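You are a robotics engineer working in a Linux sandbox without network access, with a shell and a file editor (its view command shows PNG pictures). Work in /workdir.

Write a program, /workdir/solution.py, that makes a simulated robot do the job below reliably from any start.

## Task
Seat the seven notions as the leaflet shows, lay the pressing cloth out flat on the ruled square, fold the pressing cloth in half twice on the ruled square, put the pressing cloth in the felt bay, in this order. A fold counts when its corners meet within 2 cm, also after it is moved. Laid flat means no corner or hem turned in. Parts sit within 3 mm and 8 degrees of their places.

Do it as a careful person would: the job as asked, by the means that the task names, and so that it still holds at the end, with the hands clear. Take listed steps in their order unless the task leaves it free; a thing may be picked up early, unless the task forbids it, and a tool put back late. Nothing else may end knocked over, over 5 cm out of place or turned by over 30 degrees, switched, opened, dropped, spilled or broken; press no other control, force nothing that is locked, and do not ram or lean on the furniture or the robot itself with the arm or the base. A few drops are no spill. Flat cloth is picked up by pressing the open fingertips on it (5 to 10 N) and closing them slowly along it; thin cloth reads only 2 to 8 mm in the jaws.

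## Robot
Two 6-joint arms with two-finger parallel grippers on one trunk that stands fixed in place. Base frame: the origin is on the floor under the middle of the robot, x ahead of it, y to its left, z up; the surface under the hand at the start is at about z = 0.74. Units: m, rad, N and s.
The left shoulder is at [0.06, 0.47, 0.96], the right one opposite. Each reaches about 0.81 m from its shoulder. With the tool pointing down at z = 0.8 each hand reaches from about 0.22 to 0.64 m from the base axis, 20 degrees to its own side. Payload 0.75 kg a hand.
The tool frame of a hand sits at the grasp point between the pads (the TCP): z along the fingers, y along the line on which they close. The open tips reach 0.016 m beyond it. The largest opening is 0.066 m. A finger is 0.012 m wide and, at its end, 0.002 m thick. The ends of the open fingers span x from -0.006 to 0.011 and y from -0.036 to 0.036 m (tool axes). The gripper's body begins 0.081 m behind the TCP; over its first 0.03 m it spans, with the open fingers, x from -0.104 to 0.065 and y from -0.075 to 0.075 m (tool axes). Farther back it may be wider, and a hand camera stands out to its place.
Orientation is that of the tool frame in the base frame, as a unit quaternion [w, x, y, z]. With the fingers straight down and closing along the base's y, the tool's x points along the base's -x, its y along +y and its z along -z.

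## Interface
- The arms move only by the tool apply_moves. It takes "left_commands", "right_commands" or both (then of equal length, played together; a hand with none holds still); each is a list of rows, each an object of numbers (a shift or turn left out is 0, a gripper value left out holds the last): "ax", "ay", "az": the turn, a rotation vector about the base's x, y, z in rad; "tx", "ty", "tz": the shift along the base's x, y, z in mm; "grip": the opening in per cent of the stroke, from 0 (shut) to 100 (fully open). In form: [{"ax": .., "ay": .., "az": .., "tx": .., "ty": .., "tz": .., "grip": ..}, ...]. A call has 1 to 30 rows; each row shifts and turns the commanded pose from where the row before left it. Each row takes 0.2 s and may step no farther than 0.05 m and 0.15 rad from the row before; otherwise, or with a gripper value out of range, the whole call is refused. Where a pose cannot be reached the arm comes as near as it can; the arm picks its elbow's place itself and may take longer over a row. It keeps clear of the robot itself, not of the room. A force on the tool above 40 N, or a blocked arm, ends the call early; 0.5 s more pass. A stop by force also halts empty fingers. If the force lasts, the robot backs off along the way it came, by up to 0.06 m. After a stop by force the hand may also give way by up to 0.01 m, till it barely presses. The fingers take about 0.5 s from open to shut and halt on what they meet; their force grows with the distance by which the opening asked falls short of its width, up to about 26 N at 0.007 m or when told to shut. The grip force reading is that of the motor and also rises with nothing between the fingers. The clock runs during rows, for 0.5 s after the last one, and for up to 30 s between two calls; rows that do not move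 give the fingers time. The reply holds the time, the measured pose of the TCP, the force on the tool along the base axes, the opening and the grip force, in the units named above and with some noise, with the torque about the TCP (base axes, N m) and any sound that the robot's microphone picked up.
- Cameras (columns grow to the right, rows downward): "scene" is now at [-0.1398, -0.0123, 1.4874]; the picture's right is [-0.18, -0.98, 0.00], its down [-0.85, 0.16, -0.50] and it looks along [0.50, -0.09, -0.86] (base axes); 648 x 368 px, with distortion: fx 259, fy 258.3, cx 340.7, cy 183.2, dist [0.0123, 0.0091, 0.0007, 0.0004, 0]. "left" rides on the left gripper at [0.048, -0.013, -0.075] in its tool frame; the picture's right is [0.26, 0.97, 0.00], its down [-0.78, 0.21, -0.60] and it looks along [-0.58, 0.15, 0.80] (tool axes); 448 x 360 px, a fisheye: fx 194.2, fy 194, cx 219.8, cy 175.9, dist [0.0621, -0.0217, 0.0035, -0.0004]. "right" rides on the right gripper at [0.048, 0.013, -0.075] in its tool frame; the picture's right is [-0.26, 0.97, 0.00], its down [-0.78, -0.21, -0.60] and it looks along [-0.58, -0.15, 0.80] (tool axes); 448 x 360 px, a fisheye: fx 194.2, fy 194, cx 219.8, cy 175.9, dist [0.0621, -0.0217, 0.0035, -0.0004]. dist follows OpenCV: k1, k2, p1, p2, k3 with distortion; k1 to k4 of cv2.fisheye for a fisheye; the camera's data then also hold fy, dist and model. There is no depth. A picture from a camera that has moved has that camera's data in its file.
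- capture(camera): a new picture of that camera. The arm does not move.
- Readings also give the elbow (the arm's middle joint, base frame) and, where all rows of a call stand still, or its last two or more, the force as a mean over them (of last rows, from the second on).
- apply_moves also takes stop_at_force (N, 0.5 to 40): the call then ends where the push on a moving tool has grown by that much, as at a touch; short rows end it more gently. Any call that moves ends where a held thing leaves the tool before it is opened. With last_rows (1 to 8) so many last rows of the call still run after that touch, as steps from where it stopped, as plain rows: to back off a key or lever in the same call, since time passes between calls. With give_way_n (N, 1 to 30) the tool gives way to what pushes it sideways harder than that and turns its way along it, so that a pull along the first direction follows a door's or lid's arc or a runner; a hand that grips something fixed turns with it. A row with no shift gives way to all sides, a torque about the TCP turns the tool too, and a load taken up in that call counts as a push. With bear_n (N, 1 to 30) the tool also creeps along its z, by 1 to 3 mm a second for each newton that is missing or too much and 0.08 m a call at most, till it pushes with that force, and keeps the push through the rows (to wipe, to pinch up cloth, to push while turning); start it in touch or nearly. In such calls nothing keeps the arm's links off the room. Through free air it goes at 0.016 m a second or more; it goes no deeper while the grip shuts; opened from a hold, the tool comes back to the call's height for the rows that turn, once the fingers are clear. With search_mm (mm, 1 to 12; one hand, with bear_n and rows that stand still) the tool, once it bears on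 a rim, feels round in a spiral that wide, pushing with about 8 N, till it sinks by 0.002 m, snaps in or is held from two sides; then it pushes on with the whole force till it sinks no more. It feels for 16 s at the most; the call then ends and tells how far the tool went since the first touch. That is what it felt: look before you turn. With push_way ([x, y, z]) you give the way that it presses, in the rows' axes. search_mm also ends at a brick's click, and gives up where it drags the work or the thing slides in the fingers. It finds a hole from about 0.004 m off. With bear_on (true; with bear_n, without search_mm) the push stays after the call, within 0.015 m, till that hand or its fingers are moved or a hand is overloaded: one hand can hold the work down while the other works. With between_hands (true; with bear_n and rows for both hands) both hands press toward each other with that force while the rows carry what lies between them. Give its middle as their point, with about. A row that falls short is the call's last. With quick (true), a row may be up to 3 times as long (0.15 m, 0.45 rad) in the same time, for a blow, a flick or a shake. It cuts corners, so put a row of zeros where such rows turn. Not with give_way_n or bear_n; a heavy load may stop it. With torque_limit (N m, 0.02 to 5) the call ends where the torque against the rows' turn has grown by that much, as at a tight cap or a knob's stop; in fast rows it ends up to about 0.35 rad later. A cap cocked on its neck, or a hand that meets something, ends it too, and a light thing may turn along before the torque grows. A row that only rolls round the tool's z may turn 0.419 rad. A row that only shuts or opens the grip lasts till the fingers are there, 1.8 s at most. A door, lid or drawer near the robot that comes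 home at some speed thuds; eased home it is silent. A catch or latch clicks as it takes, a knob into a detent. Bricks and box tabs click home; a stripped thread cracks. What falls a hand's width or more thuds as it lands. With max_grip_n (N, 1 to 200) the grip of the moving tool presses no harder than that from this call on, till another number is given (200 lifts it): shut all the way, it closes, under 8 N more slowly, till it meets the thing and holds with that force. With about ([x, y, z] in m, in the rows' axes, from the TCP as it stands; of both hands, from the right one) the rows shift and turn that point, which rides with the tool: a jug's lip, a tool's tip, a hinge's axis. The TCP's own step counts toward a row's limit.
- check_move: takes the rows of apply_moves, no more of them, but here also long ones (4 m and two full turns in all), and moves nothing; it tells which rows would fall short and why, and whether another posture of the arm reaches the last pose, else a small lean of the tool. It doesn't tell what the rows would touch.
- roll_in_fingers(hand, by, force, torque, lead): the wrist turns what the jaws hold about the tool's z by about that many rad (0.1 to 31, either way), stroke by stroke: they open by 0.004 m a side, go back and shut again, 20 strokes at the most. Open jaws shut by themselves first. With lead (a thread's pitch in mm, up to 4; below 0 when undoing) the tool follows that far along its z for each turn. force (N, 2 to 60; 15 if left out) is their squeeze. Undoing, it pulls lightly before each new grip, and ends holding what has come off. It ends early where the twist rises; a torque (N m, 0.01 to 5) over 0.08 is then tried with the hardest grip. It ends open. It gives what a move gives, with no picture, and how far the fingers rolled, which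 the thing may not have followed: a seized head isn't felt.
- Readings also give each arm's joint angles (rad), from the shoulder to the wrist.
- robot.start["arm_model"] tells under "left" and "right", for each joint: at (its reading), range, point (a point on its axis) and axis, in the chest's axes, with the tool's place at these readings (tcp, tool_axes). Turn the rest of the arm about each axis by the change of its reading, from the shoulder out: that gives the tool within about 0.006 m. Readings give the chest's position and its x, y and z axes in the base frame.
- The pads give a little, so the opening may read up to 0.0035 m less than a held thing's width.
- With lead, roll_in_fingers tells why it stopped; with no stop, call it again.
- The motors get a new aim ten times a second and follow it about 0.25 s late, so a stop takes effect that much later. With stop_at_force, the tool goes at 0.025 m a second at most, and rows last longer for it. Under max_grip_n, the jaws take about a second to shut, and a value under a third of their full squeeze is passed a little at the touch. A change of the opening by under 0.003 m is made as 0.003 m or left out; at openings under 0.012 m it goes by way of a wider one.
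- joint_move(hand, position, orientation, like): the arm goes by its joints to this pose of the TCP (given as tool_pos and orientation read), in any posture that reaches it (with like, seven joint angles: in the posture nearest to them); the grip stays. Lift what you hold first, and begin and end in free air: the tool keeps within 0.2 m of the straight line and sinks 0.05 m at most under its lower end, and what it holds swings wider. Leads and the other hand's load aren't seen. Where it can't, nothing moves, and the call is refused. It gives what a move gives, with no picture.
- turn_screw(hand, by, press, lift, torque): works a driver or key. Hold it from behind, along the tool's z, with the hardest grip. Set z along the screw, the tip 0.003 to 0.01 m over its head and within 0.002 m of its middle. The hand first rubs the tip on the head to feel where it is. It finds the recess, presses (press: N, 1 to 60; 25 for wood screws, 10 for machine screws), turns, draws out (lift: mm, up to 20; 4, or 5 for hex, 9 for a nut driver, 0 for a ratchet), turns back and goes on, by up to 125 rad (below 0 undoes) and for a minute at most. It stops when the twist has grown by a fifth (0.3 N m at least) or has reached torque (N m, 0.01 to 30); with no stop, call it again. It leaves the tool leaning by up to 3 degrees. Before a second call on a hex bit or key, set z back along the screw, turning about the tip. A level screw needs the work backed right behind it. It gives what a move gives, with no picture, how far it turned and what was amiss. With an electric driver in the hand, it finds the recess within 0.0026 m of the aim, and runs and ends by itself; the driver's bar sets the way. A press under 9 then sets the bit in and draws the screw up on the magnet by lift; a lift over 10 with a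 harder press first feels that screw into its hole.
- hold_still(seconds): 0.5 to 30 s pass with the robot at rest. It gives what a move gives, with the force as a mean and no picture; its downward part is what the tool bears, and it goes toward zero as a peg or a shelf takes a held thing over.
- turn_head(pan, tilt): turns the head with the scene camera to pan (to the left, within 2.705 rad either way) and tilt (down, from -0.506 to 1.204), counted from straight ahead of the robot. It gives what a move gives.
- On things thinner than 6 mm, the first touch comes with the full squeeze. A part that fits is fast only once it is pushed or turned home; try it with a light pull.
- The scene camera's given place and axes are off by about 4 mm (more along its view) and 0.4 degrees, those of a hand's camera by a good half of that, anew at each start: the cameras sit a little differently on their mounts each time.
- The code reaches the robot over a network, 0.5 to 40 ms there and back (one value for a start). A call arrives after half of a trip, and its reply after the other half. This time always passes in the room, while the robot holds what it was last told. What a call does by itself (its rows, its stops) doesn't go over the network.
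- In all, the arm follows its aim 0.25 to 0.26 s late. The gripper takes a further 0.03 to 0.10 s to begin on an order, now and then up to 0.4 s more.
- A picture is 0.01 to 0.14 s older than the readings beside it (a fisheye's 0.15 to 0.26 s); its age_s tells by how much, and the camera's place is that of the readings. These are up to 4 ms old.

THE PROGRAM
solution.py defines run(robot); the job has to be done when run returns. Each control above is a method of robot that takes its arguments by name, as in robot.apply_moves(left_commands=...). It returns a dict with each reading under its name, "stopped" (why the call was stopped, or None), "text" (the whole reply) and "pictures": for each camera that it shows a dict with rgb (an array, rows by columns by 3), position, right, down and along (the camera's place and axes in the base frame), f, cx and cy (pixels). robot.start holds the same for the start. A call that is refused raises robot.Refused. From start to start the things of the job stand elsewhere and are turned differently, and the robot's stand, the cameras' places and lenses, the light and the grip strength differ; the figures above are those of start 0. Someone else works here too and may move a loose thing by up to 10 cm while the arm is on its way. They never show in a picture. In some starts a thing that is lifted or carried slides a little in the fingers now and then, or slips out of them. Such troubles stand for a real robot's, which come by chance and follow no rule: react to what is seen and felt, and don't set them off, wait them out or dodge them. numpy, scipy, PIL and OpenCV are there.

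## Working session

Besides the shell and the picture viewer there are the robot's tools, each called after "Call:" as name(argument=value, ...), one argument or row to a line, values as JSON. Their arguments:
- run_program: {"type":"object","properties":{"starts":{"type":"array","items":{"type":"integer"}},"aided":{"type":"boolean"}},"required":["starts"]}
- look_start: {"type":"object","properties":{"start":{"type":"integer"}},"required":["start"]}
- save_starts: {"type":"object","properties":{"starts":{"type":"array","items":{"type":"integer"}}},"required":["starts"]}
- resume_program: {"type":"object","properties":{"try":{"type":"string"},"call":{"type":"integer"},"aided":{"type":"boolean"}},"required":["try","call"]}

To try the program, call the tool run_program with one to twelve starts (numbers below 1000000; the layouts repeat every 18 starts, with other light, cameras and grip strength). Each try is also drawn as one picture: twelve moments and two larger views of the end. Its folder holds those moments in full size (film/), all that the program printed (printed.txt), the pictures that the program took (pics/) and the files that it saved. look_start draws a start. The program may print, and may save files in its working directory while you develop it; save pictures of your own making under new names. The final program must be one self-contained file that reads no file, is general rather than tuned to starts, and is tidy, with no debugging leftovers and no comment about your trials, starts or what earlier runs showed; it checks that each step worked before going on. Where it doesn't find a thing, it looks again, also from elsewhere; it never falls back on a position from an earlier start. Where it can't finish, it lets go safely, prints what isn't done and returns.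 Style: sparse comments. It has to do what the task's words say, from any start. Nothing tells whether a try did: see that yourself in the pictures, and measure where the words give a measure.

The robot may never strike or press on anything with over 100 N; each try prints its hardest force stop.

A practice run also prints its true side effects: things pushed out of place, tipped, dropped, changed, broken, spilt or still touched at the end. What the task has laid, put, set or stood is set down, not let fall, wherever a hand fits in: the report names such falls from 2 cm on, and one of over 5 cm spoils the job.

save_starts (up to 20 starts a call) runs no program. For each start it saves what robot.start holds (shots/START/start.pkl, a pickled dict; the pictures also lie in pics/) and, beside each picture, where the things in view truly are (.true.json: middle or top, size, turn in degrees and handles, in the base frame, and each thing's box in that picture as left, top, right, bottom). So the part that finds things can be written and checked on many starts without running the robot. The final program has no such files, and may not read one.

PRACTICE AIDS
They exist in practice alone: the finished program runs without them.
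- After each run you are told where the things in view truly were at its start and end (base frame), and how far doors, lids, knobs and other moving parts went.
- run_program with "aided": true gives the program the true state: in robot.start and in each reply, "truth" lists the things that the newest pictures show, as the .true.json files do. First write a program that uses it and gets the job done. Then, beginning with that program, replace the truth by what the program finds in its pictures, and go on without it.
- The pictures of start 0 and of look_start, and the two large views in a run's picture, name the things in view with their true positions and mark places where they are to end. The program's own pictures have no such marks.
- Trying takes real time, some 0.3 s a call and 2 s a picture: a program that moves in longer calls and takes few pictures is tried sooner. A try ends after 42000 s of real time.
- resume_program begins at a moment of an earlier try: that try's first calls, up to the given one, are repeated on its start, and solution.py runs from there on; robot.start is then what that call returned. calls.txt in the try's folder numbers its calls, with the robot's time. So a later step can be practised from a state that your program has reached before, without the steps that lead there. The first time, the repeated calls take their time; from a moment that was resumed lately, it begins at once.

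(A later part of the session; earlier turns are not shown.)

View /workdir/view/a.png

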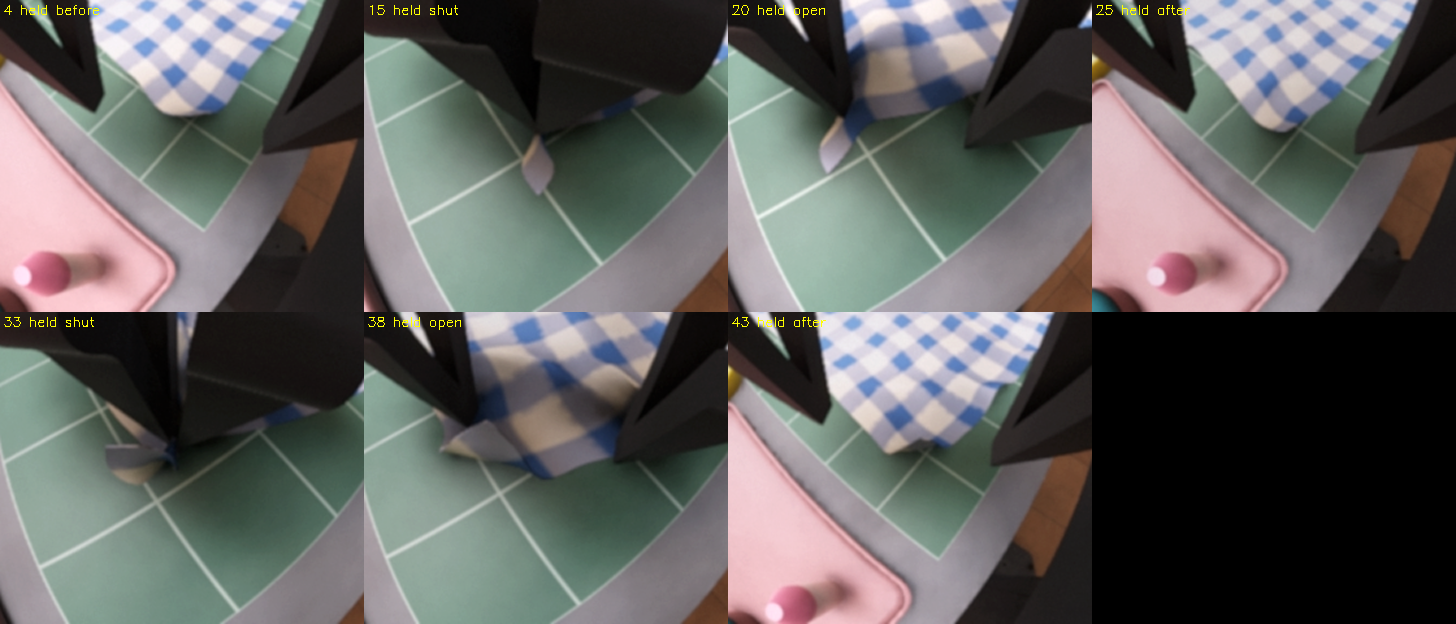

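```bash
cd /workdir && cat > e43.py <<'E'
def body(robot):
    rig,L,R=resume(robot); m=rig.mat
    for x,ins,W,F,lean,rows in TRIALS:
        _scene(rig); C0=own(rig); y=(C0[1]+(C0[2]-C0[1])*(C0[1,0]-m.p[0]-x)/(C0[1,0]-C0[2,0]))[1]
        pose=touching(np.array([m.p[0]+x,y+ins,TABLE]),np.pi/2,lean)
        hover(rig,{R:pose}); look_on_mat(rig,R); gather(rig,{R:pose},W,F,W/(rows-0.5)); _scene(rig)
        D=(1e3*(own(rig)-C0))[:,0].round().astype(int)
        print('  TRIAL',x,ins,W,F,lean,rows,'far low/top',-D[0],-D[1],'near low/top',D[3],D[2],'w',R.width,'drift',(1e3*(R.pose.p-pose.p)).round(1))
        rig.move({R:R.pose.shifted(UP*0.03)},0.008); keep('held',rig.look(R))
        rig.move({R:pose.shifted(UP*0.004)},0.008); rig.play({R:[pose]*2},loads=np.array([0.5,1])*F)
        rig.grip({R:W},10); lift(rig,R)
E
./p.sh e43.py 053 'TRIALS=[(0.025,0.02,0.066,10,0.5,2),(-0.045,0.02,0.066,10,0.5,2),(0.085,0.02,0.066,10,0.5,2)]'
```

```text
(no output)
```

Call:
resume_program(
  try="053_start3",
  call=265,
  aided=true,
)

```text
start 3: the program ran to its end; ended at 518 s after 49 calls; force stops 0; side effects: none; picture: runs/071_start3/film.png
truly, at the start (base frame, m): blue cotton reel middle [0.334, 0.115, 0.764], turned -46.0 degrees; red cotton reel middle [0.315, 0.236, 0.764], turned -20.0 degrees; black cotton reel middle [0.345, 0.179, 0.764], turned -22.0 degrees; tailors thimble middle [0.392, 0.263, 0.755], turned -48.0 degrees; round tape measure middle [0.455, 0.065, 0.751], turned -150.0 degrees; little pincushion middle [0.266, 0.125, 0.763], turned 104.0 degrees; chalk pen middle [0.252, 0.062, 0.776], turned -48.0 degrees; pressing cloth middle [0.52, 0.241, 0.756], its own corners [[0.473, 0.346, 0.741], [0.46, 0.2, 0.74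], [0.578, 0.187, 0.741], [0.589, 0.336, 0.741]], 30% lying open; ruled square top [0.4, -0.18, 0.74], turned -90.0 degrees; felt bay top [0.475, -0.515, 0.748], turned -90.0 degrees; pink notions tray middle [0.312, 0.165, 0.746], turned -90.0 degrees; leaflet middle [0.701, -0.163, 0.873], turned -93.0 degrees; wooden fitting tray middle [0.41, -0.515, 0.758], turned -90.0 degrees
truly, at the end (base frame, m): blue cotton reel middle [0.334, 0.115, 0.764], turned -46.0 degrees; red cotton reel middle [0.315, 0.236, 0.764], turned -20.0 degrees; black cotton reel middle [0.345, 0.179, 0.764], turned -22.0 degrees; tailors thimble middle [0.392, 0.263, 0.755], turned -48.0 degrees; round tape measure middle [0.439, 0.031, 0.751], turned 166.0 degrees; little pincushion middle [0.266, 0.125, 0.763], turned 104.0 degrees; chalk pen middle [0.252, 0.062, 0.776], turned -48.0 degrees; pressing cloth middle [0.417, -0.127, 0.744], its own corners [[0.567, -0.194, 0.745], [0.544, -0.205, 0.741], [0.291, -0.214, 0.741], [0.283, -0.195, 0.741]], 51% lying open; ruled square top [0.4, -0.18, 0.74], turned -90.0 degrees; felt bay top [0.475, -0.515, 0.748], turned -90.0 degrees; leaflet middle [0.701, -0.163, 0.873], turned -93.0 degrees; wooden fitting tray middle [0.41, -0.515, 0.758], turned -90.0 degrees; pink notions tray middle [0.312, 0.165, 0.746], turned -90.0 degrees; folded blue t-shirt middle [0.715, -0.566, 0.75], turned -91.0 degrees; folded blue t-shirt middle [0.705, -0.57, 0.771], turned -89.0 degrees
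  TRIAL 0.025 0.02 0.066 10 0.5 2 far low/top 22 30 near low/top 34 45 w 0.0044 drift [2.2 3.  2.2]
  TRIAL -0.045 0.02 0.066 10 0.5 2 far low/top 3 6 near low/top 35 33 w 0.0031 drift [1.  4.8 2. ]
  TRIAL 0.085 0.02 0.066 10 0.5 2 far low/top 17 25 near low/top -7 -5 w 0.0031 drift [2.4 2.8 1.6]
```

```bash
cd /workdir && ./p.sh e43.py 053 'TRIALS=[(0.025,0.02,0.066,16,0.5,10),(-0.045,0.02,0.066,16,0.5,10),(0.085,0.02,0.066,16,0.5,10)]'
```

```text
(no output)
```

Call:
resume_program(
  try="053_start3",
  call=265,
  aided=true,
)

```text
start 3: the program ran to its end; ended at 524 s after 56 calls; force stops 0; side effects: none; picture: runs/072_start3/film.png
truly, at the start (base frame, m): blue cotton reel middle [0.334, 0.115, 0.764], turned -46.0 degrees; red cotton reel middle [0.315, 0.236, 0.764], turned -20.0 degrees; black cotton reel middle [0.345, 0.179, 0.764], turned -22.0 degrees; tailors thimble middle [0.392, 0.263, 0.755], turned -48.0 degrees; round tape measure middle [0.455, 0.065, 0.751], turned -150.0 degrees; little pincushion middle [0.266, 0.125, 0.763], turned 104.0 degrees; chalk pen middle [0.252, 0.062, 0.776], turned -48.0 degrees; pressing cloth middle [0.52, 0.241, 0.756], its own corners [[0.473, 0.346, 0.741], [0.46, 0.2, 0.74], [0.578, 0.187, 0.741], [0.589, 0.336, 0.741]], 30% lying open; ruled square top [0.4, -0.18, 0.74], turned -90.0 degrees; felt bay top [0.475, -0.515, 0.748], turned -90.0 degrees; pink notions tray middle [0.312, 0.165, 0.746], turned -90.0 degrees; leaflet middle [0.701, -0.163, 0.873], turned -93.0 degrees; wooden fitting tray middle [0.41, -0.515, 0.758], turned -90.0 degrees
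truly, at the end (base frame, m): blue cotton reel middle [0.334, 0.115, 0.764], turned -46.0 degrees; red cotton reel middle [0.315, 0.236, 0.764], turned -20.0 degrees; black cotton reel middle [0.345, 0.179, 0.764], turned -22.0 degrees; tailors thimble middle [0.392, 0.263, 0.755], turned -48.0 degrees; round tape measure middle [0.439, 0.031, 0.751], turned 166.0 degrees; little pincushion middle [0.266, 0.125, 0.763], turned 104.0 degrees; chalk pen middle [0.252, 0.062, 0.776], turned -48.0 degrees; pressing cloth middle [0.41, -0.132, 0.745], its own corners [[0.547, -0.215, 0.743], [0.489, -0.219, 0.749], [0.284, -0.202, 0.741], [0.287, -0.201, 0.741]], 47% lying open; ruled square top [0.4, -0.18, 0.74], turned -90.0 degrees; felt bay top [0.475, -0.515, 0.748], turned -90.0 degrees; leaflet middle [0.701, -0.163, 0.873], turned -93.0 degrees; wooden fitting tray middle [0.41, -0.515, 0.758], turned -90.0 degrees; pink notions tray middle [0.312, 0.165, 0.746], turned -90.0 degrees; folded blue t-shirt middle [0.715, -0.566, 0.75], turned -91.0 degrees; folded blue t-shirt middle [0.705, -0.57, 0.771], turned -89.0 degrees
   [call 11 stop] stopped in row 9 (right hand): the held thing left the tool; the commanded pose is now the measured one []
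  TRIAL 0.025 0.02 0.066 16 0.5 10 far low/top 5 42 near low/top 47 40 w 0.0024 drift [3.5 1.8 1.8]
  TRIAL -0.045 0.02 0.066 16 0.5 10 far low/top 15 6 near low/top 32 31 w 0.0044 drift [1.4 3.3 2.2]
  TRIAL 0.085 0.02 0.066 16 0.5 10 far low/top -4 31 near low/top -3 -6 w 0.0044 drift [-1.4  0.5  1.4]
```

```bash
cd /workdir && ls runs | tail -3; python3 hw.py 071,072 held
```

```text
070_start3
071_start3
072_start3
```

View /workdir/view/a.png

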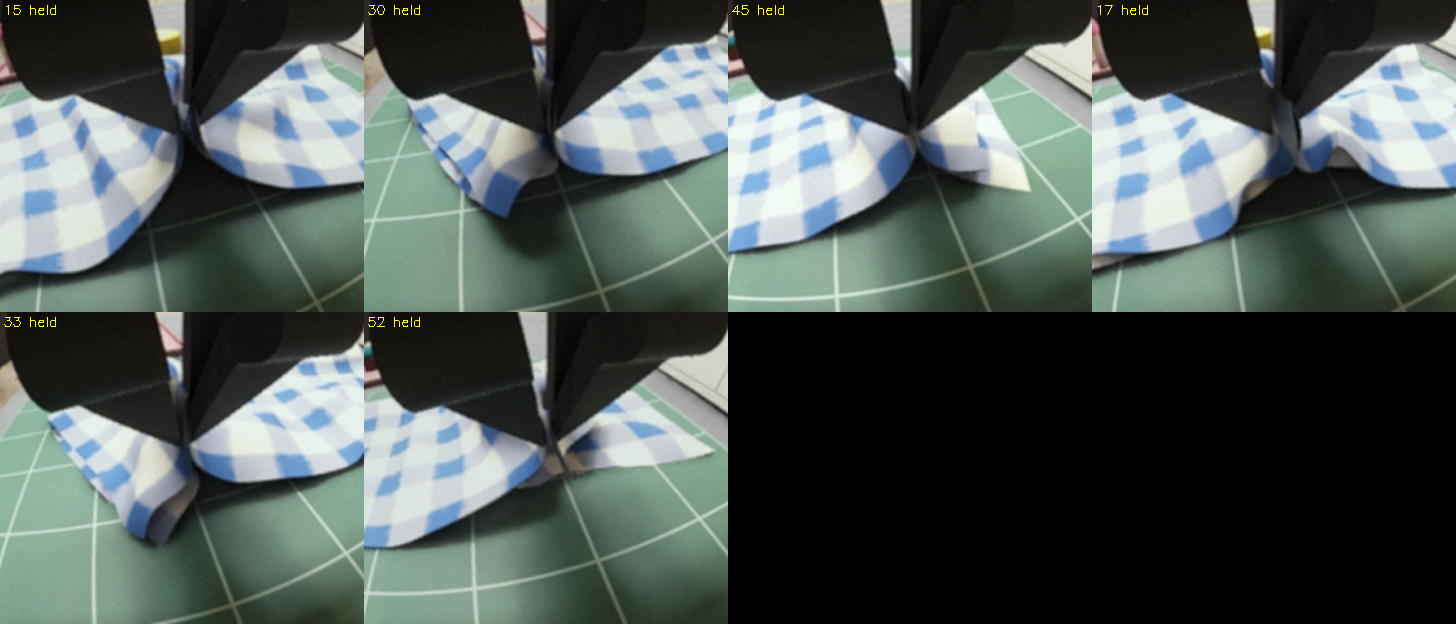

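```bash
cd /workdir && sed -i 's/pace=0.006, taut/pace=0.044, taut/' src/h_fold.py && sed -i 's/-0.115 if WAY/-0.1 if WAY/' e45.py && ./p.sh e45.py 053 'Q={};FIRST=False;WAY=-1'
```

```text
(no output)
```

Call:
resume_program(
  try="053_start3",
  call=265,
  aided=true,
)

```text
start 3: the program ran to its end; ended at 488 s after 30 calls; force stops 0; side effects: none; picture: runs/073_start3/film.png
truly, at the start (base frame, m): blue cotton reel middle [0.334, 0.115, 0.764], turned -46.0 degrees; red cotton reel middle [0.315, 0.236, 0.764], turned -20.0 degrees; black cotton reel middle [0.345, 0.179, 0.764], turned -22.0 degrees; tailors thimble middle [0.392, 0.263, 0.755], turned -48.0 degrees; round tape measure middle [0.455, 0.065, 0.751], turned -150.0 degrees; little pincushion middle [0.266, 0.125, 0.763], turned 104.0 degrees; chalk pen middle [0.252, 0.062, 0.776], turned -48.0 degrees; pressing cloth middle [0.52, 0.241, 0.756], its own corners [[0.473, 0.346, 0.741], [0.46, 0.2, 0.74], [0.578, 0.187, 0.741], [0.589, 0.336, 0.741]], 30% lying open; ruled square top [0.4, -0.18, 0.74], turned -90.0 degrees; felt bay top [0.475, -0.515, 0.748], turned -90.0 degrees; pink notions tray middle [0.312, 0.165, 0.746], turned -90.0 degrees; leaflet middle [0.701, -0.163, 0.873], turned -93.0 degrees; wooden fitting tray middle [0.41, -0.515, 0.758], turned -90.0 degrees
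truly, at the end (base frame, m): blue cotton reel middle [0.334, 0.115, 0.764], turned -46.0 degrees; red cotton reel middle [0.315, 0.236, 0.764], turned -20.0 degrees; black cotton reel middle [0.345, 0.179, 0.764], turned -22.0 degrees; tailors thimble middle [0.392, 0.263, 0.755], turned -48.0 degrees; round tape measure middle [0.439, 0.031, 0.751], turned 166.0 degrees; little pincushion middle [0.266, 0.125, 0.763], turned 104.0 degrees; chalk pen middle [0.252, 0.062, 0.776], turned -48.0 degrees; pressing cloth middle [0.335, -0.106, 0.751], its own corners [[0.409, -0.178, 0.749], [0.395, -0.176, 0.744], [0.404, -0.166, 0.75], [0.415, -0.152, 0.741]], 23% lying open; ruled square top [0.4, -0.18, 0.74], turned -90.0 degrees; felt bay top [0.475, -0.515, 0.748], turned -90.0 degrees; leaflet middle [0.701, -0.163, 0.873], turned -93.0 degrees; pink notions tray middle [0.312, 0.165, 0.746], turned -90.0 degrees; wooden fitting tray middle [0.41, -0.515, 0.758], turned -90.0 degrees
4 strip [[182, 13, 4], [166, 7, 1], [-113, 2, 4], [-118, 2, 1]] 0.5 0.756 [0.0, 0.0]
   fold 2 [[25, 132], [29, 22]] [(-88, 28), (91, 28)]
16 shut [[146, 9, 4], [131, 6, 1], [-88, 16, 3], [-95, 14, 1]] 0.39 0.766 [0.0065, 0.0027]
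19 hanging [[62, 9, 53], [57, 12, 69], [10, 8, 40], [32, 12, 33]] 0.13 0.928 [0.002, 0.0027]
26 laid [[9, 2, 9], [-5, 4, 4], [4, 14, 10], [15, 28, 1]] 0.23 0.777 [0.0303, 0.0303]
gaps {'01': (14, 15), '02': (13, 13), '03': (27, 28), '12': (13, 15), '13': (31, 31), '23': (18, 20)}
== call 26 t 481.5 fold 2
30 held folded [15, 28, 1] 0.23
```

```bash
cd /workdir && ./p.sh e45.py 053 'Q={};FIRST=False;WAY=1'
```

```text
(no output)
```

Call:
resume_program(
  try="053_start3",
  call=265,
  aided=true,
)

```text
start 3: the program ran to its end; ended at 489 s after 31 calls; force stops 0; side effects: none; picture: runs/074_start3/film.png
truly, at the start (base frame, m): blue cotton reel middle [0.334, 0.115, 0.764], turned -46.0 degrees; red cotton reel middle [0.315, 0.236, 0.764], turned -20.0 degrees; black cotton reel middle [0.345, 0.179, 0.764], turned -22.0 degrees; tailors thimble middle [0.392, 0.263, 0.755], turned -48.0 degrees; round tape measure middle [0.455, 0.065, 0.751], turned -150.0 degrees; little pincushion middle [0.266, 0.125, 0.763], turned 104.0 degrees; chalk pen middle [0.252, 0.062, 0.776], turned -48.0 degrees; pressing cloth middle [0.52, 0.241, 0.756], its own corners [[0.473, 0.346, 0.741], [0.46, 0.2, 0.74], [0.578, 0.187, 0.741], [0.589, 0.336, 0.741]], 30% lying open; ruled square top [0.4, -0.18, 0.74], turned -90.0 degrees; felt bay top [0.475, -0.515, 0.748], turned -90.0 degrees; pink notions tray middle [0.312, 0.165, 0.746], turned -90.0 degrees; leaflet middle [0.701, -0.163, 0.873], turned -93.0 degrees; wooden fitting tray middle [0.41, -0.515, 0.758], turned -90.0 degrees
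truly, at the end (base frame, m): blue cotton reel middle [0.334, 0.115, 0.764], turned -46.0 degrees; red cotton reel middle [0.315, 0.236, 0.764], turned -20.0 degrees; black cotton reel middle [0.345, 0.179, 0.764], turned -22.0 degrees; tailors thimble middle [0.392, 0.263, 0.755], turned -48.0 degrees; round tape measure middle [0.439, 0.031, 0.751], turned 166.0 degrees; little pincushion middle [0.266, 0.125, 0.763], turned 104.0 degrees; chalk pen middle [0.252, 0.062, 0.776], turned -48.0 degrees; pressing cloth middle [0.411, -0.1, 0.748], its own corners [[0.373, -0.164, 0.741], [0.402, -0.168, 0.741], [0.319, -0.169, 0.745], [0.344, -0.15, 0.741]], 29% lying open; ruled square top [0.4, -0.18, 0.74], turned -90.0 degrees; felt bay top [0.475, -0.515, 0.748], turned -90.0 degrees; pink notions tray middle [0.312, 0.165, 0.746], turned -90.0 degrees; leaflet middle [0.701, -0.163, 0.873], turned -93.0 degrees; wooden fitting tray middle [0.41, -0.515, 0.758], turned -90.0 degrees
4 strip [[182, 13, 4], [166, 7, 1], [-113, 2, 4], [-118, 2, 1]] 0.5 0.756 [0.0, 0.0]
   fold 2 [[25, 132], [29, 22]] [(-88, 28), (91, 28)]
17 shut [[152, 19, 3], [136, 15, 1], [-81, 16, 5], [-93, 17, 1]] 0.36 0.767 [0.0027, 0.0024]
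20 hanging [[-69, 9, 47], [-69, 11, 64], [-113, 10, 41], [-73, 24, 40]] 0.12 0.93 [0.0027, 0.0024]
27 laid [[-27, 16, 1], [2, 12, 1], [-81, 11, 5], [-56, 30, 1]] 0.29 0.779 [0.0303, 0.0303]
gaps {'01': (29, 29), '02': (54, 54), '03': (32, 32), '12': (83, 83), '13': (61, 61), '23': (31, 32)}
== call 27 t 483.0 fold 2
31 held folded [-56, 30, 1] 0.29
```

```bash
cd /workdir && ./v2.sh 073,074 1:
```

```text
(no output)
```

View /workdir/view/a.png

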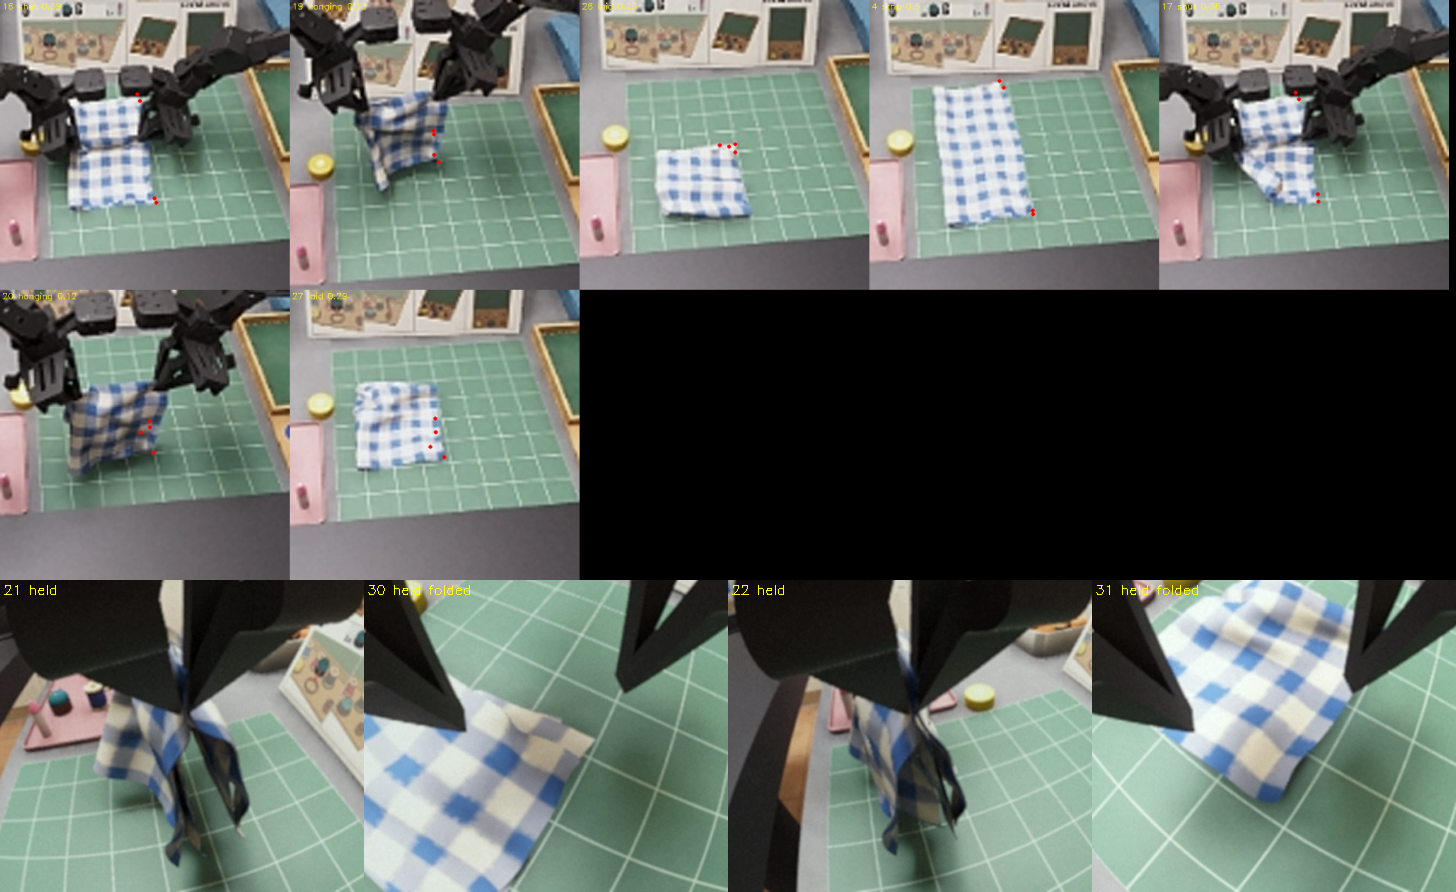

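```bash
cd /workdir && python3 - <<'P'
from dev import *
for s in range(18):
    t=truth(s); c=t['pressing cloth']; C=np.array(c['own_corners']); m=np.array(t['ruled square']['top'])
    print(s,(1e3*(C.mean(0)-m)[:2]).round(),'sides',(1e3*length(C-np.roll(C,-1,0))).round(),'dir01',round(np.degrees(bearing(C[1]-C[0]))),'z',(1e3*(C[:,2]-.74)).round(),c['lies_open'],c['top_z'])
P
cat e17.py e18.py e19.py
```

```text
0 [125. 447.] sides [147. 119. 149. 116.] dir01 -95 z [1. 0. 1. 1.] 0.3 0.789
1 [125. 447.] sides [147. 119. 149. 116.] dir01 -95 z [1. 0. 1. 1.] 0.3 0.789
2 [125. 447.] sides [147. 119. 149. 116.] dir01 -95 z [1. 0. 1. 1.] 0.3 0.789
3 [125. 447.] sides [147. 119. 149. 116.] dir01 -95 z [1. 0. 1. 1.] 0.3 0.789
4 [125. 447.] sides [147. 119. 149. 116.] dir01 -95 z [1. 0. 1. 1.] 0.3 0.789
5 [125. 447.] sides [147. 119. 149. 116.] dir01 -95 z [1. 0. 1. 1.] 0.3 0.789
6 [125. 447.] sides [147. 118. 149. 116.] dir01 -95 z [1. 0. 1. 1.] 0.3 0.789
7 [125. 447.] sides [147. 118. 149. 116.] dir01 -95 z [1. 0. 1. 1.] 0.3 0.789
8 [125. 447.] sides [147. 119. 149. 116.] dir01 -95 z [1. 0. 1. 1.] 0.3 0.789
9 [125. 447.] sides [147. 119. 149. 116.] dir01 -95 z [1. 0. 1. 1.] 0.3 0.789
10 [125. 447.] sides [147. 119. 149. 116.] dir01 -95 z [1. 0. 1. 1.] 0.3 0.789
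11 [125. 447.] sides [147. 119. 149. 116.] dir01 -95 z [1. 0. 1. 1.] 0.3 0.789
12 [125. 447.] sides [147. 119. 149. 116.] dir01 -95 z [1. 0. 1. 1.] 0.3 0.789
13 [125. 447.] sides [147. 119. 149. 116.] dir01 -95 z [1. 0. 1. 1.] 0.3 0.789
14 [125. 447.] sides [147. 119. 149. 116.] dir01 -95 z [1. 0. 1. 1.] 0.3 0.789
15 [125. 447.] sides [147. 119. 149. 116.] dir01 -95 z [1. 0. 1. 1.] 0.3 0.789
16 [125. 447.] sides [147. 119. 149. 116.] dir01 -95 z [1. 0. 1. 1.] 0.3 0.789
17 [125. 447.] sides [147. 119. 149. 116.] dir01 -95 z [1. 0. 1. 1.] 0.3 0.789
def body(robot):
    rig,L,R=begin(robot) if 'STATE' not in globals() else resume(robot)
    cloth=bring_onto_mat(rig,[-0.025,-0.02],0.025); mark(rig,'slid')
    for k in range(3):
        C=cloth.corners(); print([(c.blue,round(float(c.misfit),2),(1e3*rig.mat.local(c.p)[:2]).round().tolist()) for c in C])
        a,b,shift=choose_pair(rig,C); print(shift)
        if not length(shift): break
        shift_cloth(rig,rig.mat.local(cloth.plan.points[cloth.mask])[:,:2],shift[:2]*1.3); cloth=survey(rig)
    ok=take_two_corners(rig,a,b); print('took',ok); mark(rig,'took')
    if ok: lay_out(rig,1 if np.cross(b.p - a.p, a.inward + b.inward)[2] < 0 else -1)
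    rig.let_go(rig.arms,0.03); rig.park(L,R); DEV('laid'); print(sides(rig)); mark(rig,'laid')
def body(robot):
    rig,L,R=resume(robot); m=rig.mat
    closeup(rig,L,own(rig,0),'before'); closeup(rig,L,m([-0.13,0.13,0]),'before'); closeup(rig,R,own(rig,3),'before')
    put_finger(rig,R,m([0.06,-0.06,0]))
    c=m([-0.143,0.143,0]); inward=unit([1,-1,0])
    a=c+0.075*inward+UP*0.004; b=c+0.008*inward+UP*0.003
    pose=fingertip(L,a); rig.go(L,[pose.shifted(UP*0.06),pose.shifted(UP*0.02),pose],0.02,width=0.013,within=0.001)
    stroke(rig,L,[a,b],0,0.005); DEV('mid')
    rig.play({L:[fingertip(L,at_height(b,TABLE))]*4},loads=np.array([2,5,6,6])); DEV('mid')
    lift(rig,L,R); closeup(rig,L,c,'swept')
    rig.park(L,R); DEV('laid'); print(sides(rig)); mark(rig,'swept')
    P={a:at_height(own(rig,i),TABLE)+np.array([-0.02,-a.side*0.008,0]) for a,i in ((L,0),(R,3))}
    for a in rig.arms: put_finger(rig,a,P[a])
    DEV('mid')
    rig.play({a:[fingertip(a,P[a]+t*np.array([-0.008,a.side*0.014,0])) for t in np.linspace(0.2,1,5)] for a in rig.arms},loads=6); DEV('mid')
    lift(rig,L,R); closeup(rig,L,own(rig,0),'spread');  closeup(rig,R,own(rig,3),'spread')
    rig.park(L,R); DEV('laid'); print(sides(rig)); mark(rig,'spread')
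def turn_out(rig,arm,hinge,inward,size):
    r=max(0.65*size,0.012)
    route=[hinge+inward*(1.3*size+0.012)+UP*0.004]+[hinge+r*np.cos(a)*inward+UP*max(0.004,0.85*r*np.sin(a)) for a in np.radians([20,60,90,120,150])]
    end=hinge-inward*(r+0.002)
    pose=fingertip(arm,route[0]); rig.go(arm,[arm.pose.shifted(UP * np.clip(0.84 - arm.pose.p[2], 0, 0.2)),pose.shifted(UP*0.06),pose.shifted(UP*0.02),pose],0.025,width=0.013,within=0.001)
    stroke(rig,arm,route+[end+UP*0.002],0,0.005)
    rig.play({arm:[fingertip(arm,end)]*4},loads=np.array([2,5,6,6])); DEV('mid')
def body(robot):
    rig,L,R=resume(robot); m=rig.mat
    C=survey(rig).sheet(); print([round(1e3*c.short) for c in C])
    put_finger(rig,R,m([0.06,-0.06,0]))
    closeup(rig,L,C[0].p,'before'); c=ClothMap(look_on_mat(rig,L),m,0.001).square_corner(C[0]); print(c.short)
    turn_out(rig,L,c.p+c.short*c.inward,c.inward,c.short)
    lift(rig,L,R); closeup(rig,L,c.p,'swept'); c=ClothMap(look_on_mat(rig,L),m,0.001).square_corner(C[0]); print(c.short)
    C=survey(rig).sheet(); print([round(1e3*c.short) for c in C]); DEV('laid'); print(sides(rig)); mark(rig,'flat')
    fold(rig,C)
def fold(rig,C,bite=0.03,side=0.012):
    L,R=rig.arms; m=rig.mat
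    near={L:C[0],R:C[1]}; far={L:C[3],R:C[2]}
    poses={}; start={}; end={}
    for a in rig.arms:
        c=near[a]; along=c.hems[1] if a is L else c.hems[0]; hem=c.hems[0] if a is L else c.hems[1]
        start[a]=c.p+along*(bite-0.02)+hem*side
        poses[a]=pinch_pose(a,start[a],bearing(hem),0.04,surroundings(rig),0.15)
        end[a]=far[a].p-along*(bite-0.01)+hem*side
    hover(rig,poses); print(pinch(rig,poses,0.04)); DEV('mid')
    for a in rig.arms: keep('held',rig.look(a))
    def at(a,t,z):
        p=at_height(start[a]+(end[a]-start[a])*t,TABLE+z); R_=tool_axes(yaw_and_lean(poses[a].R)[0],a.lean_to_reach(p+UP*0.012,REACH+0.005))
        return Pose(p-R_@[0,0,TIP],R_)
    for st in ([(0.15,0.055),(0.45,0.11),(0.55,0.11)],[(0.8,0.055)],[(1,0.015),(1,0.008)]):
        rig.move({a:[at(a,*s) for s in st] for a in rig.arms},0.012); DEV('mid')
    rig.let_go(rig.arms,0.04); DEV('mid'); lift(rig,L,R)
    closeup(rig,L,far[L].p,'folded'); closeup(rig,R,far[R].p,'folded')
    rig.park(L,R); DEV('laid'); mark(rig,'folded')
```

```bash
cd /workdir && cat > e47.py <<'E'
def body(robot):
    rig,L,R=resume(robot); m=rig.mat
    c=survey(rig).sheet()[0]; tip=at_height(own(rig,1),TABLE); inw=c.inward; yaw=bearing(inw)+np.pi/2
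    def at(d,z,lean=0.0):
        Rr=tool_axes(yaw,lean*inw[:2]); return Pose(tip+inw*d+UP*z-Rr@[0,0,TIP],Rr)
    hover(rig,{L:at(DEEP-0.016,0)},0.032); look_on_mat(rig,L)
    press(rig,{L:at(DEEP-0.016,0)},{L:0.032},2.0); keep('held open',rig.look(L))
    rig.play({L:[at(DEEP-w/2,0) for w in np.linspace(0.032,0,7)]},{L:np.linspace(0.032,0,7)},loads=0); rig.grip({L:0.0}); keep('held shut',rig.look(L)); DEV('shut')
    rig.move({L:[at(DEEP+0.01,0.025,0.2),at(DEEP+0.04,0.035,LEAN),at(DEEP+FAR,HIGH,LEAN)]},0.01); keep('held over',rig.look(L)); DEV('over')
    rig.move({L:[at(DEEP+0.04,0.04,LEAN),at(DEEP+0.005,0.035,0.6)]},0.01); keep('held back',rig.look(L)); DEV('back')
    rig.let_go([L],0.03); lift(rig,L); closeup(rig,L,own(rig,1),'held after')
    rig.park(L); DEV('dressed'); mark(rig,'dressed')
E
./p.sh e47.py 052 'DEEP=0.014;LEAN=0.4;FAR=0.08;HIGH=0.02'
```

```text
(no output)
```

Call:
resume_program(
  try="052_start3",
  call=212,
  aided=true,
)

```text
start 3: the program ran to its end; ended at 391 s after 36 calls; force stops 0; side effects: none; picture: runs/075_start3/film.png
truly, at the start (base frame, m): blue cotton reel middle [0.334, 0.115, 0.764], turned -46.0 degrees; red cotton reel middle [0.315, 0.236, 0.764], turned -20.0 degrees; black cotton reel middle [0.345, 0.179, 0.764], turned -22.0 degrees; tailors thimble middle [0.392, 0.263, 0.755], turned -48.0 degrees; round tape measure middle [0.455, 0.065, 0.751], turned -150.0 degrees; little pincushion middle [0.266, 0.125, 0.763], turned 104.0 degrees; chalk pen middle [0.252, 0.062, 0.776], turned -48.0 degrees; pressing cloth middle [0.52, 0.241, 0.756], its own corners [[0.473, 0.346, 0.741], [0.46, 0.2, 0.74], [0.578, 0.187, 0.741], [0.589, 0.336, 0.741]], 30% lying open; ruled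 square top [0.4, -0.18, 0.74], turned -90.0 degrees; felt bay top [0.475, -0.515, 0.748], turned -90.0 degrees; pink notions tray middle [0.312, 0.165, 0.746], turned -90.0 degrees; leaflet middle [0.701, -0.163, 0.873], turned -93.0 degrees; wooden fitting tray middle [0.41, -0.515, 0.758], turned -90.0 degrees
truly, at the end (base frame, m): blue cotton reel middle [0.334, 0.115, 0.764], turned -46.0 degrees; red cotton reel middle [0.315, 0.236, 0.764], turned -20.0 degrees; black cotton reel middle [0.345, 0.179, 0.764], turned -22.0 degrees; tailors thimble middle [0.392, 0.263, 0.755], turned -48.0 degrees; round tape measure middle [0.439, 0.031, 0.751], turned 166.0 degrees; little pincushion middle [0.266, 0.125, 0.763], turned 104.0 degrees; chalk pen middle [0.252, 0.062, 0.776], turned -48.0 degrees; pressing cloth middle [0.394, -0.185, 0.741], its own corners [[0.547, -0.041, 0.746], [0.256, -0.029, 0.741], [0.246, -0.32, 0.741], [0.542, -0.332, 0.741]], 97% lying open; ruled square top [0.4, -0.18, 0.74], turned -90.0 degrees; felt bay top [0.475, -0.515, 0.748], turned -90.0 degrees; wooden fitting tray middle [0.41, -0.515, 0.758], turned -90.0 degrees; pink notions tray middle [0.312, 0.165, 0.746], turned -90.0 degrees
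19 shut [[147, 139, 6], [-129, 134, 16], [-154, -140, 1], [142, -152, 1]] 0.96 0.756 [0.0014, 0.0]
23 over [[147, 139, 6], [-82, 80, 30], [-154, -140, 1], [142, -152, 1]] 0.93 0.77 [0.0014, 0.0]
27 back [[147, 139, 6], [-133, 139, 44], [-154, -140, 1], [142, -152, 1]] 0.97 0.784 [0.0014, 0.0]
34 held after [-144, 151, 1] 0.97
36 dressed [[147, 139, 6], [-144, 151, 1], [-154, -140, 1], [142, -152, 1]] 0.97 0.747 [0.066, 0.0]
== call 36 t 390.8 dressed
```

```bash
cd /workdir && python3 hw.py 075 held
```

```text
(no output)
```

View /workdir/view/a.png

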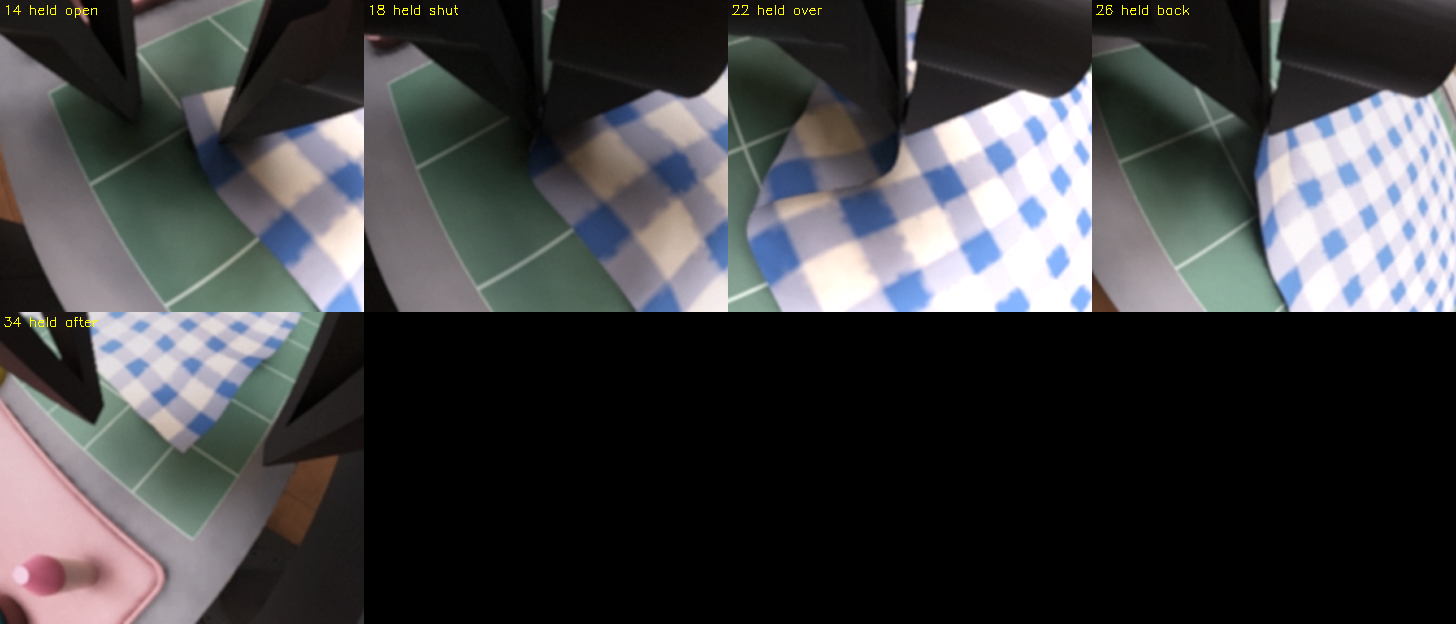

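```bash
cd /workdir && python3 - <<'P'
s=open('src/h_fold.py').read()
s=s.replace("back=0.2, end=0.012, drag=0.0)","back=(0.38, 0.2), end=0.012, drag=0.04)")
s=s.replace("""            if all(arm.reaches(pose.shifted(shift)) for shift in (0, self.ahead * self.start + UP * P["top"])):
""","""            if arm.reaches(pose, REACH):
""")
s=s.replace("""(self.start, P["top"]))""","""(self.start, P["top"], P["back"][0]))""")
s=s.replace("""        rig, back = self.rig, P["back"] * (self.way < 0)
        path = [(0.0, 0.145, 0), (0.2, 0.125, 0.3), (0.52, 0.075, 0.7), (0.84, 0.028, 1), (1.0, P["end"], 1)]
        self.carry(*[(self.start + (self.finish - self.start) * t, z, back * k) for t, z, k in path])
""","""        rig = self.rig
        path = [(0.0, 0.14), (0.35, 0.105), (0.62, 0.07), (0.87, 0.028), (1.0, P["end"])]
        self.carry(*[(self.start + (self.finish - self.start) * t, z, np.interp(t, [0.5, 1], P["back"])) for t, z in path])
""")
open('src/h_fold.py','w').write(s)
P
./p.sh e45.py 075 'Q={};FIRST=True;WAY=-1'
```

```text
(no output)
```

Call:
resume_program(
  try="075_start3",
  call=248,
  aided=true,
)

```text
start 3: the program ran to its end; ended at 516 s after 64 calls; force stops 0; side effects: none; picture: runs/076_start3/film.png
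truly, at the start (base frame, m): blue cotton reel middle [0.334, 0.115, 0.764], turned -46.0 degrees; red cotton reel middle [0.315, 0.236, 0.764], turned -20.0 degrees; black cotton reel middle [0.345, 0.179, 0.764], turned -22.0 degrees; tailors thimble middle [0.392, 0.263, 0.755], turned -48.0 degrees; round tape measure middle [0.455, 0.065, 0.751], turned -150.0 degrees; little pincushion middle [0.266, 0.125, 0.763], turned 104.0 degrees; chalk pen middle [0.252, 0.062, 0.776], turned -48.0 degrees; pressing cloth middle [0.52, 0.241, 0.756], its own corners [[0.473, 0.346, 0.741], [0.46, 0.2, 0.74], [0.578, 0.187, 0.741], [0.589, 0.336, 0.741]], 30% lying open; ruled square top [0.4, -0.18, 0.74], turned -90.0 degrees; felt bay top [0.475, -0.515, 0.748], turned -90.0 degrees; pink notions tray middle [0.312, 0.165, 0.746], turned -90.0 degrees; leaflet middle [0.701, -0.163, 0.873], turned -93.0 degrees; wooden fitting tray middle [0.41, -0.515, 0.758], turned -90.0 degrees
truly, at the end (base frame, m): blue cotton reel middle [0.334, 0.115, 0.764], turned -46.0 degrees; red cotton reel middle [0.315, 0.236, 0.764], turned -20.0 degrees; black cotton reel middle [0.345, 0.179, 0.764], turned -22.0 degrees; tailors thimble middle [0.392, 0.263, 0.755], turned -48.0 degrees; round tape measure middle [0.465, 0.051, 0.751], turned -166.0 degrees; little pincushion middle [0.266, 0.125, 0.763], turned 104.0 degrees; chalk pen middle [0.252, 0.062, 0.776], turned -48.0 degrees; pressing cloth middle [0.334, -0.097, 0.747], its own corners [[0.418, -0.168, 0.744], [0.409, -0.167, 0.741], [0.407, -0.169, 0.741], [0.378, -0.168, 0.741]], 26% lying open; ruled square top [0.4, -0.18, 0.74], turned -90.0 degrees; felt bay top [0.475, -0.515, 0.748], turned -90.0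 degrees; leaflet middle [0.701, -0.163, 0.873], turned -93.0 degrees; pink notions tray middle [0.312, 0.165, 0.746], turned -90.0 degrees; wooden fitting tray middle [0.41, -0.515, 0.758], turned -90.0 degrees
2 start [[147, 139, 6], [-144, 151, 1], [-154, -140, 1], [142, -152, 1]] 0.97 0.747 [0.066, 0.0]
   fold 1 [[0, 129], [-5, -130]] [(-91, 16), (88, 5)]
13 shut [[113, 148, 4], [-128, 140, 2], [-119, -159, 1], [114, -154, 1]] 0.82 0.77 [0.0078, 0.002]
16 hanging [[147, 146, 52], [110, 128, 30], [109, -166, 51], [108, -149, 46]] 0.13 0.922 [0.0065, 0.002]
23 laid [[52, 149, 5], [65, 130, 1], [29, -164, 1], [42, -148, 1]] 0.52 0.773 [0.0306, 0.0303]
gaps {'01': (23, 23), '23': (21, 21)}
== call 23 t 434.1 fold 1
== call 35 t 461.1 turned
38 strip [[171, 24, 4], [153, 15, 1], [-145, 23, 1], [-127, 13, 1]] 0.5 0.769 [0.0, 0.0]
   fold 2 [[12, 132], [13, 35]] [(-89, 31), (90, 31)]
50 shut [[129, 8, 7], [132, 12, 1], [-113, 15, 1], [-90, 14, 2]] 0.39 0.775 [0.0048, 0.0027]
53 hanging [[99, 10, 44], [69, 15, 48], [62, 6, 41], [63, 8, 58]] 0.1 0.926 [0.002, 0.0027]
60 laid [[18, 12, 4], [9, 13, 1], [7, 11, 1], [-22, 12, 1]] 0.26 0.767 [0.0306, 0.0296]
gaps {'01': (9, 10), '02': (11, 11), '03': (40, 40), '12': (3, 3), '13': (31, 31), '23': (29, 29)}
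== call 60 t 510.0 fold 2
64 held folded [9, 13, 1] 0.26
```

```bash
cd /workdir && ./v2.sh 076
```

```text
(no output)
```

View /workdir/view/a.png

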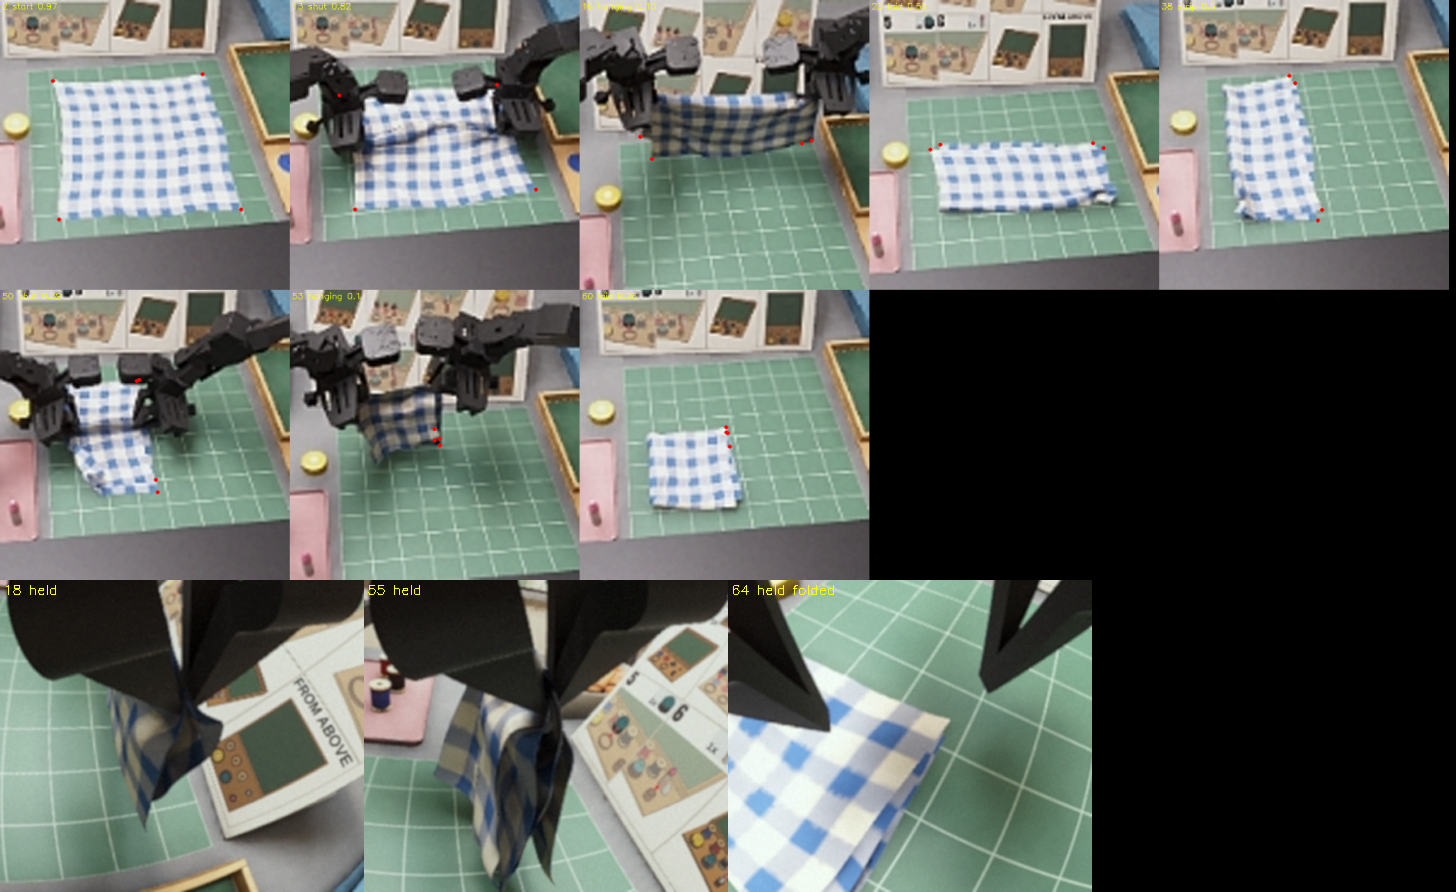

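```bash
cd /workdir && sed -i 's/^P.update(Q)/P.update(Q)/; s/^    c=survey(rig).sheet(); DEV(.strip.)/    P.update(Q2); c=survey(rig).sheet(); DEV("strip")/' e45.py && ./p.sh e45.py 075 'Q=dict(width=0.042,pace=0.007,load=8);Q2=dict(width=0.042,pace=0.015,load=10);FIRST=True;WAY=-1'
```

```text
(no output)
```

Call:
resume_program(
  try="075_start3",
  call=248,
  aided=true,
)

```text
start 3: the program ran to its end; ended at 509 s after 65 calls; force stops 0; side effects: none; picture: runs/077_start3/film.png
truly, at the start (base frame, m): blue cotton reel middle [0.334, 0.115, 0.764], turned -46.0 degrees; red cotton reel middle [0.315, 0.236, 0.764], turned -20.0 degrees; black cotton reel middle [0.345, 0.179, 0.764], turned -22.0 degrees; tailors thimble middle [0.392, 0.263, 0.755], turned -48.0 degrees; round tape measure middle [0.455, 0.065, 0.751], turned -150.0 degrees; little pincushion middle [0.266, 0.125, 0.763], turned 104.0 degrees; chalk pen middle [0.252, 0.062, 0.776], turned -48.0 degrees; pressing cloth middle [0.52, 0.241, 0.756], its own corners [[0.473, 0.346, 0.741], [0.46, 0.2, 0.74], [0.578, 0.187, 0.741], [0.589, 0.336, 0.741]], 30% lying open; ruled square top [0.4, -0.18, 0.74], turned -90.0 degrees; felt bay top [0.475, -0.515, 0.748], turned -90.0 degrees; pink notions tray middle [0.312, 0.165, 0.746], turned -90.0 degrees; leaflet middle [0.701, -0.163, 0.873], turned -93.0 degrees; wooden fitting tray middle [0.41, -0.515, 0.758], turned -90.0 degrees
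truly, at the end (base frame, m): blue cotton reel middle [0.334, 0.115, 0.764], turned -46.0 degrees; red cotton reel middle [0.315, 0.236, 0.764], turned -20.0 degrees; black cotton reel middle [0.345, 0.179, 0.764], turned -22.0 degrees; tailors thimble middle [0.392, 0.263, 0.755], turned -48.0 degrees; round tape measure middle [0.454, 0.047, 0.751], turned -166.0 degrees; little pincushion middle [0.266, 0.125, 0.763], turned 104.0 degrees; chalk pen middle [0.252, 0.062, 0.776], turned -48.0 degrees; pressing cloth middle [0.369, -0.065, 0.75], its own corners [[0.425, -0.187, 0.747], [0.428, -0.026, 0.741], [0.406, -0.091, 0.74], [0.421, -0.156, 0.742]], 35% lying open; ruled square top [0.4, -0.18, 0.74], turned -90.0 degrees; felt bay top [0.475, -0.515, 0.748], turned -90.0 degrees; pink notions tray middle [0.312, 0.165, 0.746], turned -90.0 degrees; leaflet middle [0.701, -0.163, 0.873], turned -93.0 degrees; wooden fitting tray middle [0.41, -0.515, 0.758], turned -90.0 degrees
2 start [[147, 139, 6], [-144, 151, 1], [-154, -140, 1], [142, -152, 1]] 0.97 0.747 [0.066, 0.0]
   fold 1 [[0, 129], [-5, -130]] [(-91, 16), (88, 5)]
13 shut [[133, 147, 4], [-125, 147, 2], [-134, -150, 1], [129, -153, 1]] 0.9 0.758 [0.0014, 0.0017]
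16 hanging [[141, 145, 27], [96, 137, 29], [110, -152, 25], [109, -151, 30]] 0.14 0.913 [0.0014, 0.0017]
23 laid [[71, 147, 6], [48, 127, 1], [52, -154, 1], [57, -153, 1]] 0.51 0.755 [0.0303, 0.0296]
gaps {'01': (30, 31), '23': (5, 5)}
== call 23 t 430.4 fold 1
== call 35 t 457.5 turned
38 strip [[170, 7, 6], [151, 33, 1], [-130, 11, 1], [-128, 6, 1]] 0.51 0.754 [0.0, 0.0]
   fold 2 [[10, 140], [15, 30]] [(-87, 28), (92, 28)]
51 shut [[153, 8, 6], [146, 38, 1], [-121, 11, 1], [-110, 5, 1]] 0.47 0.766 [0.0054, 0.0027]
54 hanging [[96, -11, 31], [91, 130, 1], [37, 84, 1], [85, 18, 30]] 0.15 0.913 [0.002, 0.002]
61 laid [[25, -7, 7], [28, 154, 1], [6, 89, 0], [21, 24, 2]] 0.35 0.771 [0.0296, 0.0299]
gaps {'02': (98, 98), '03': (31, 32), '12': (69, 69), '23': (67, 67)}
== call 61 t 502.3 fold 2
65 held folded [6, 89, 0] 0.35
```

```bash
cd /workdir && ./v2.sh 077 1:
```

```text
(no output)
```

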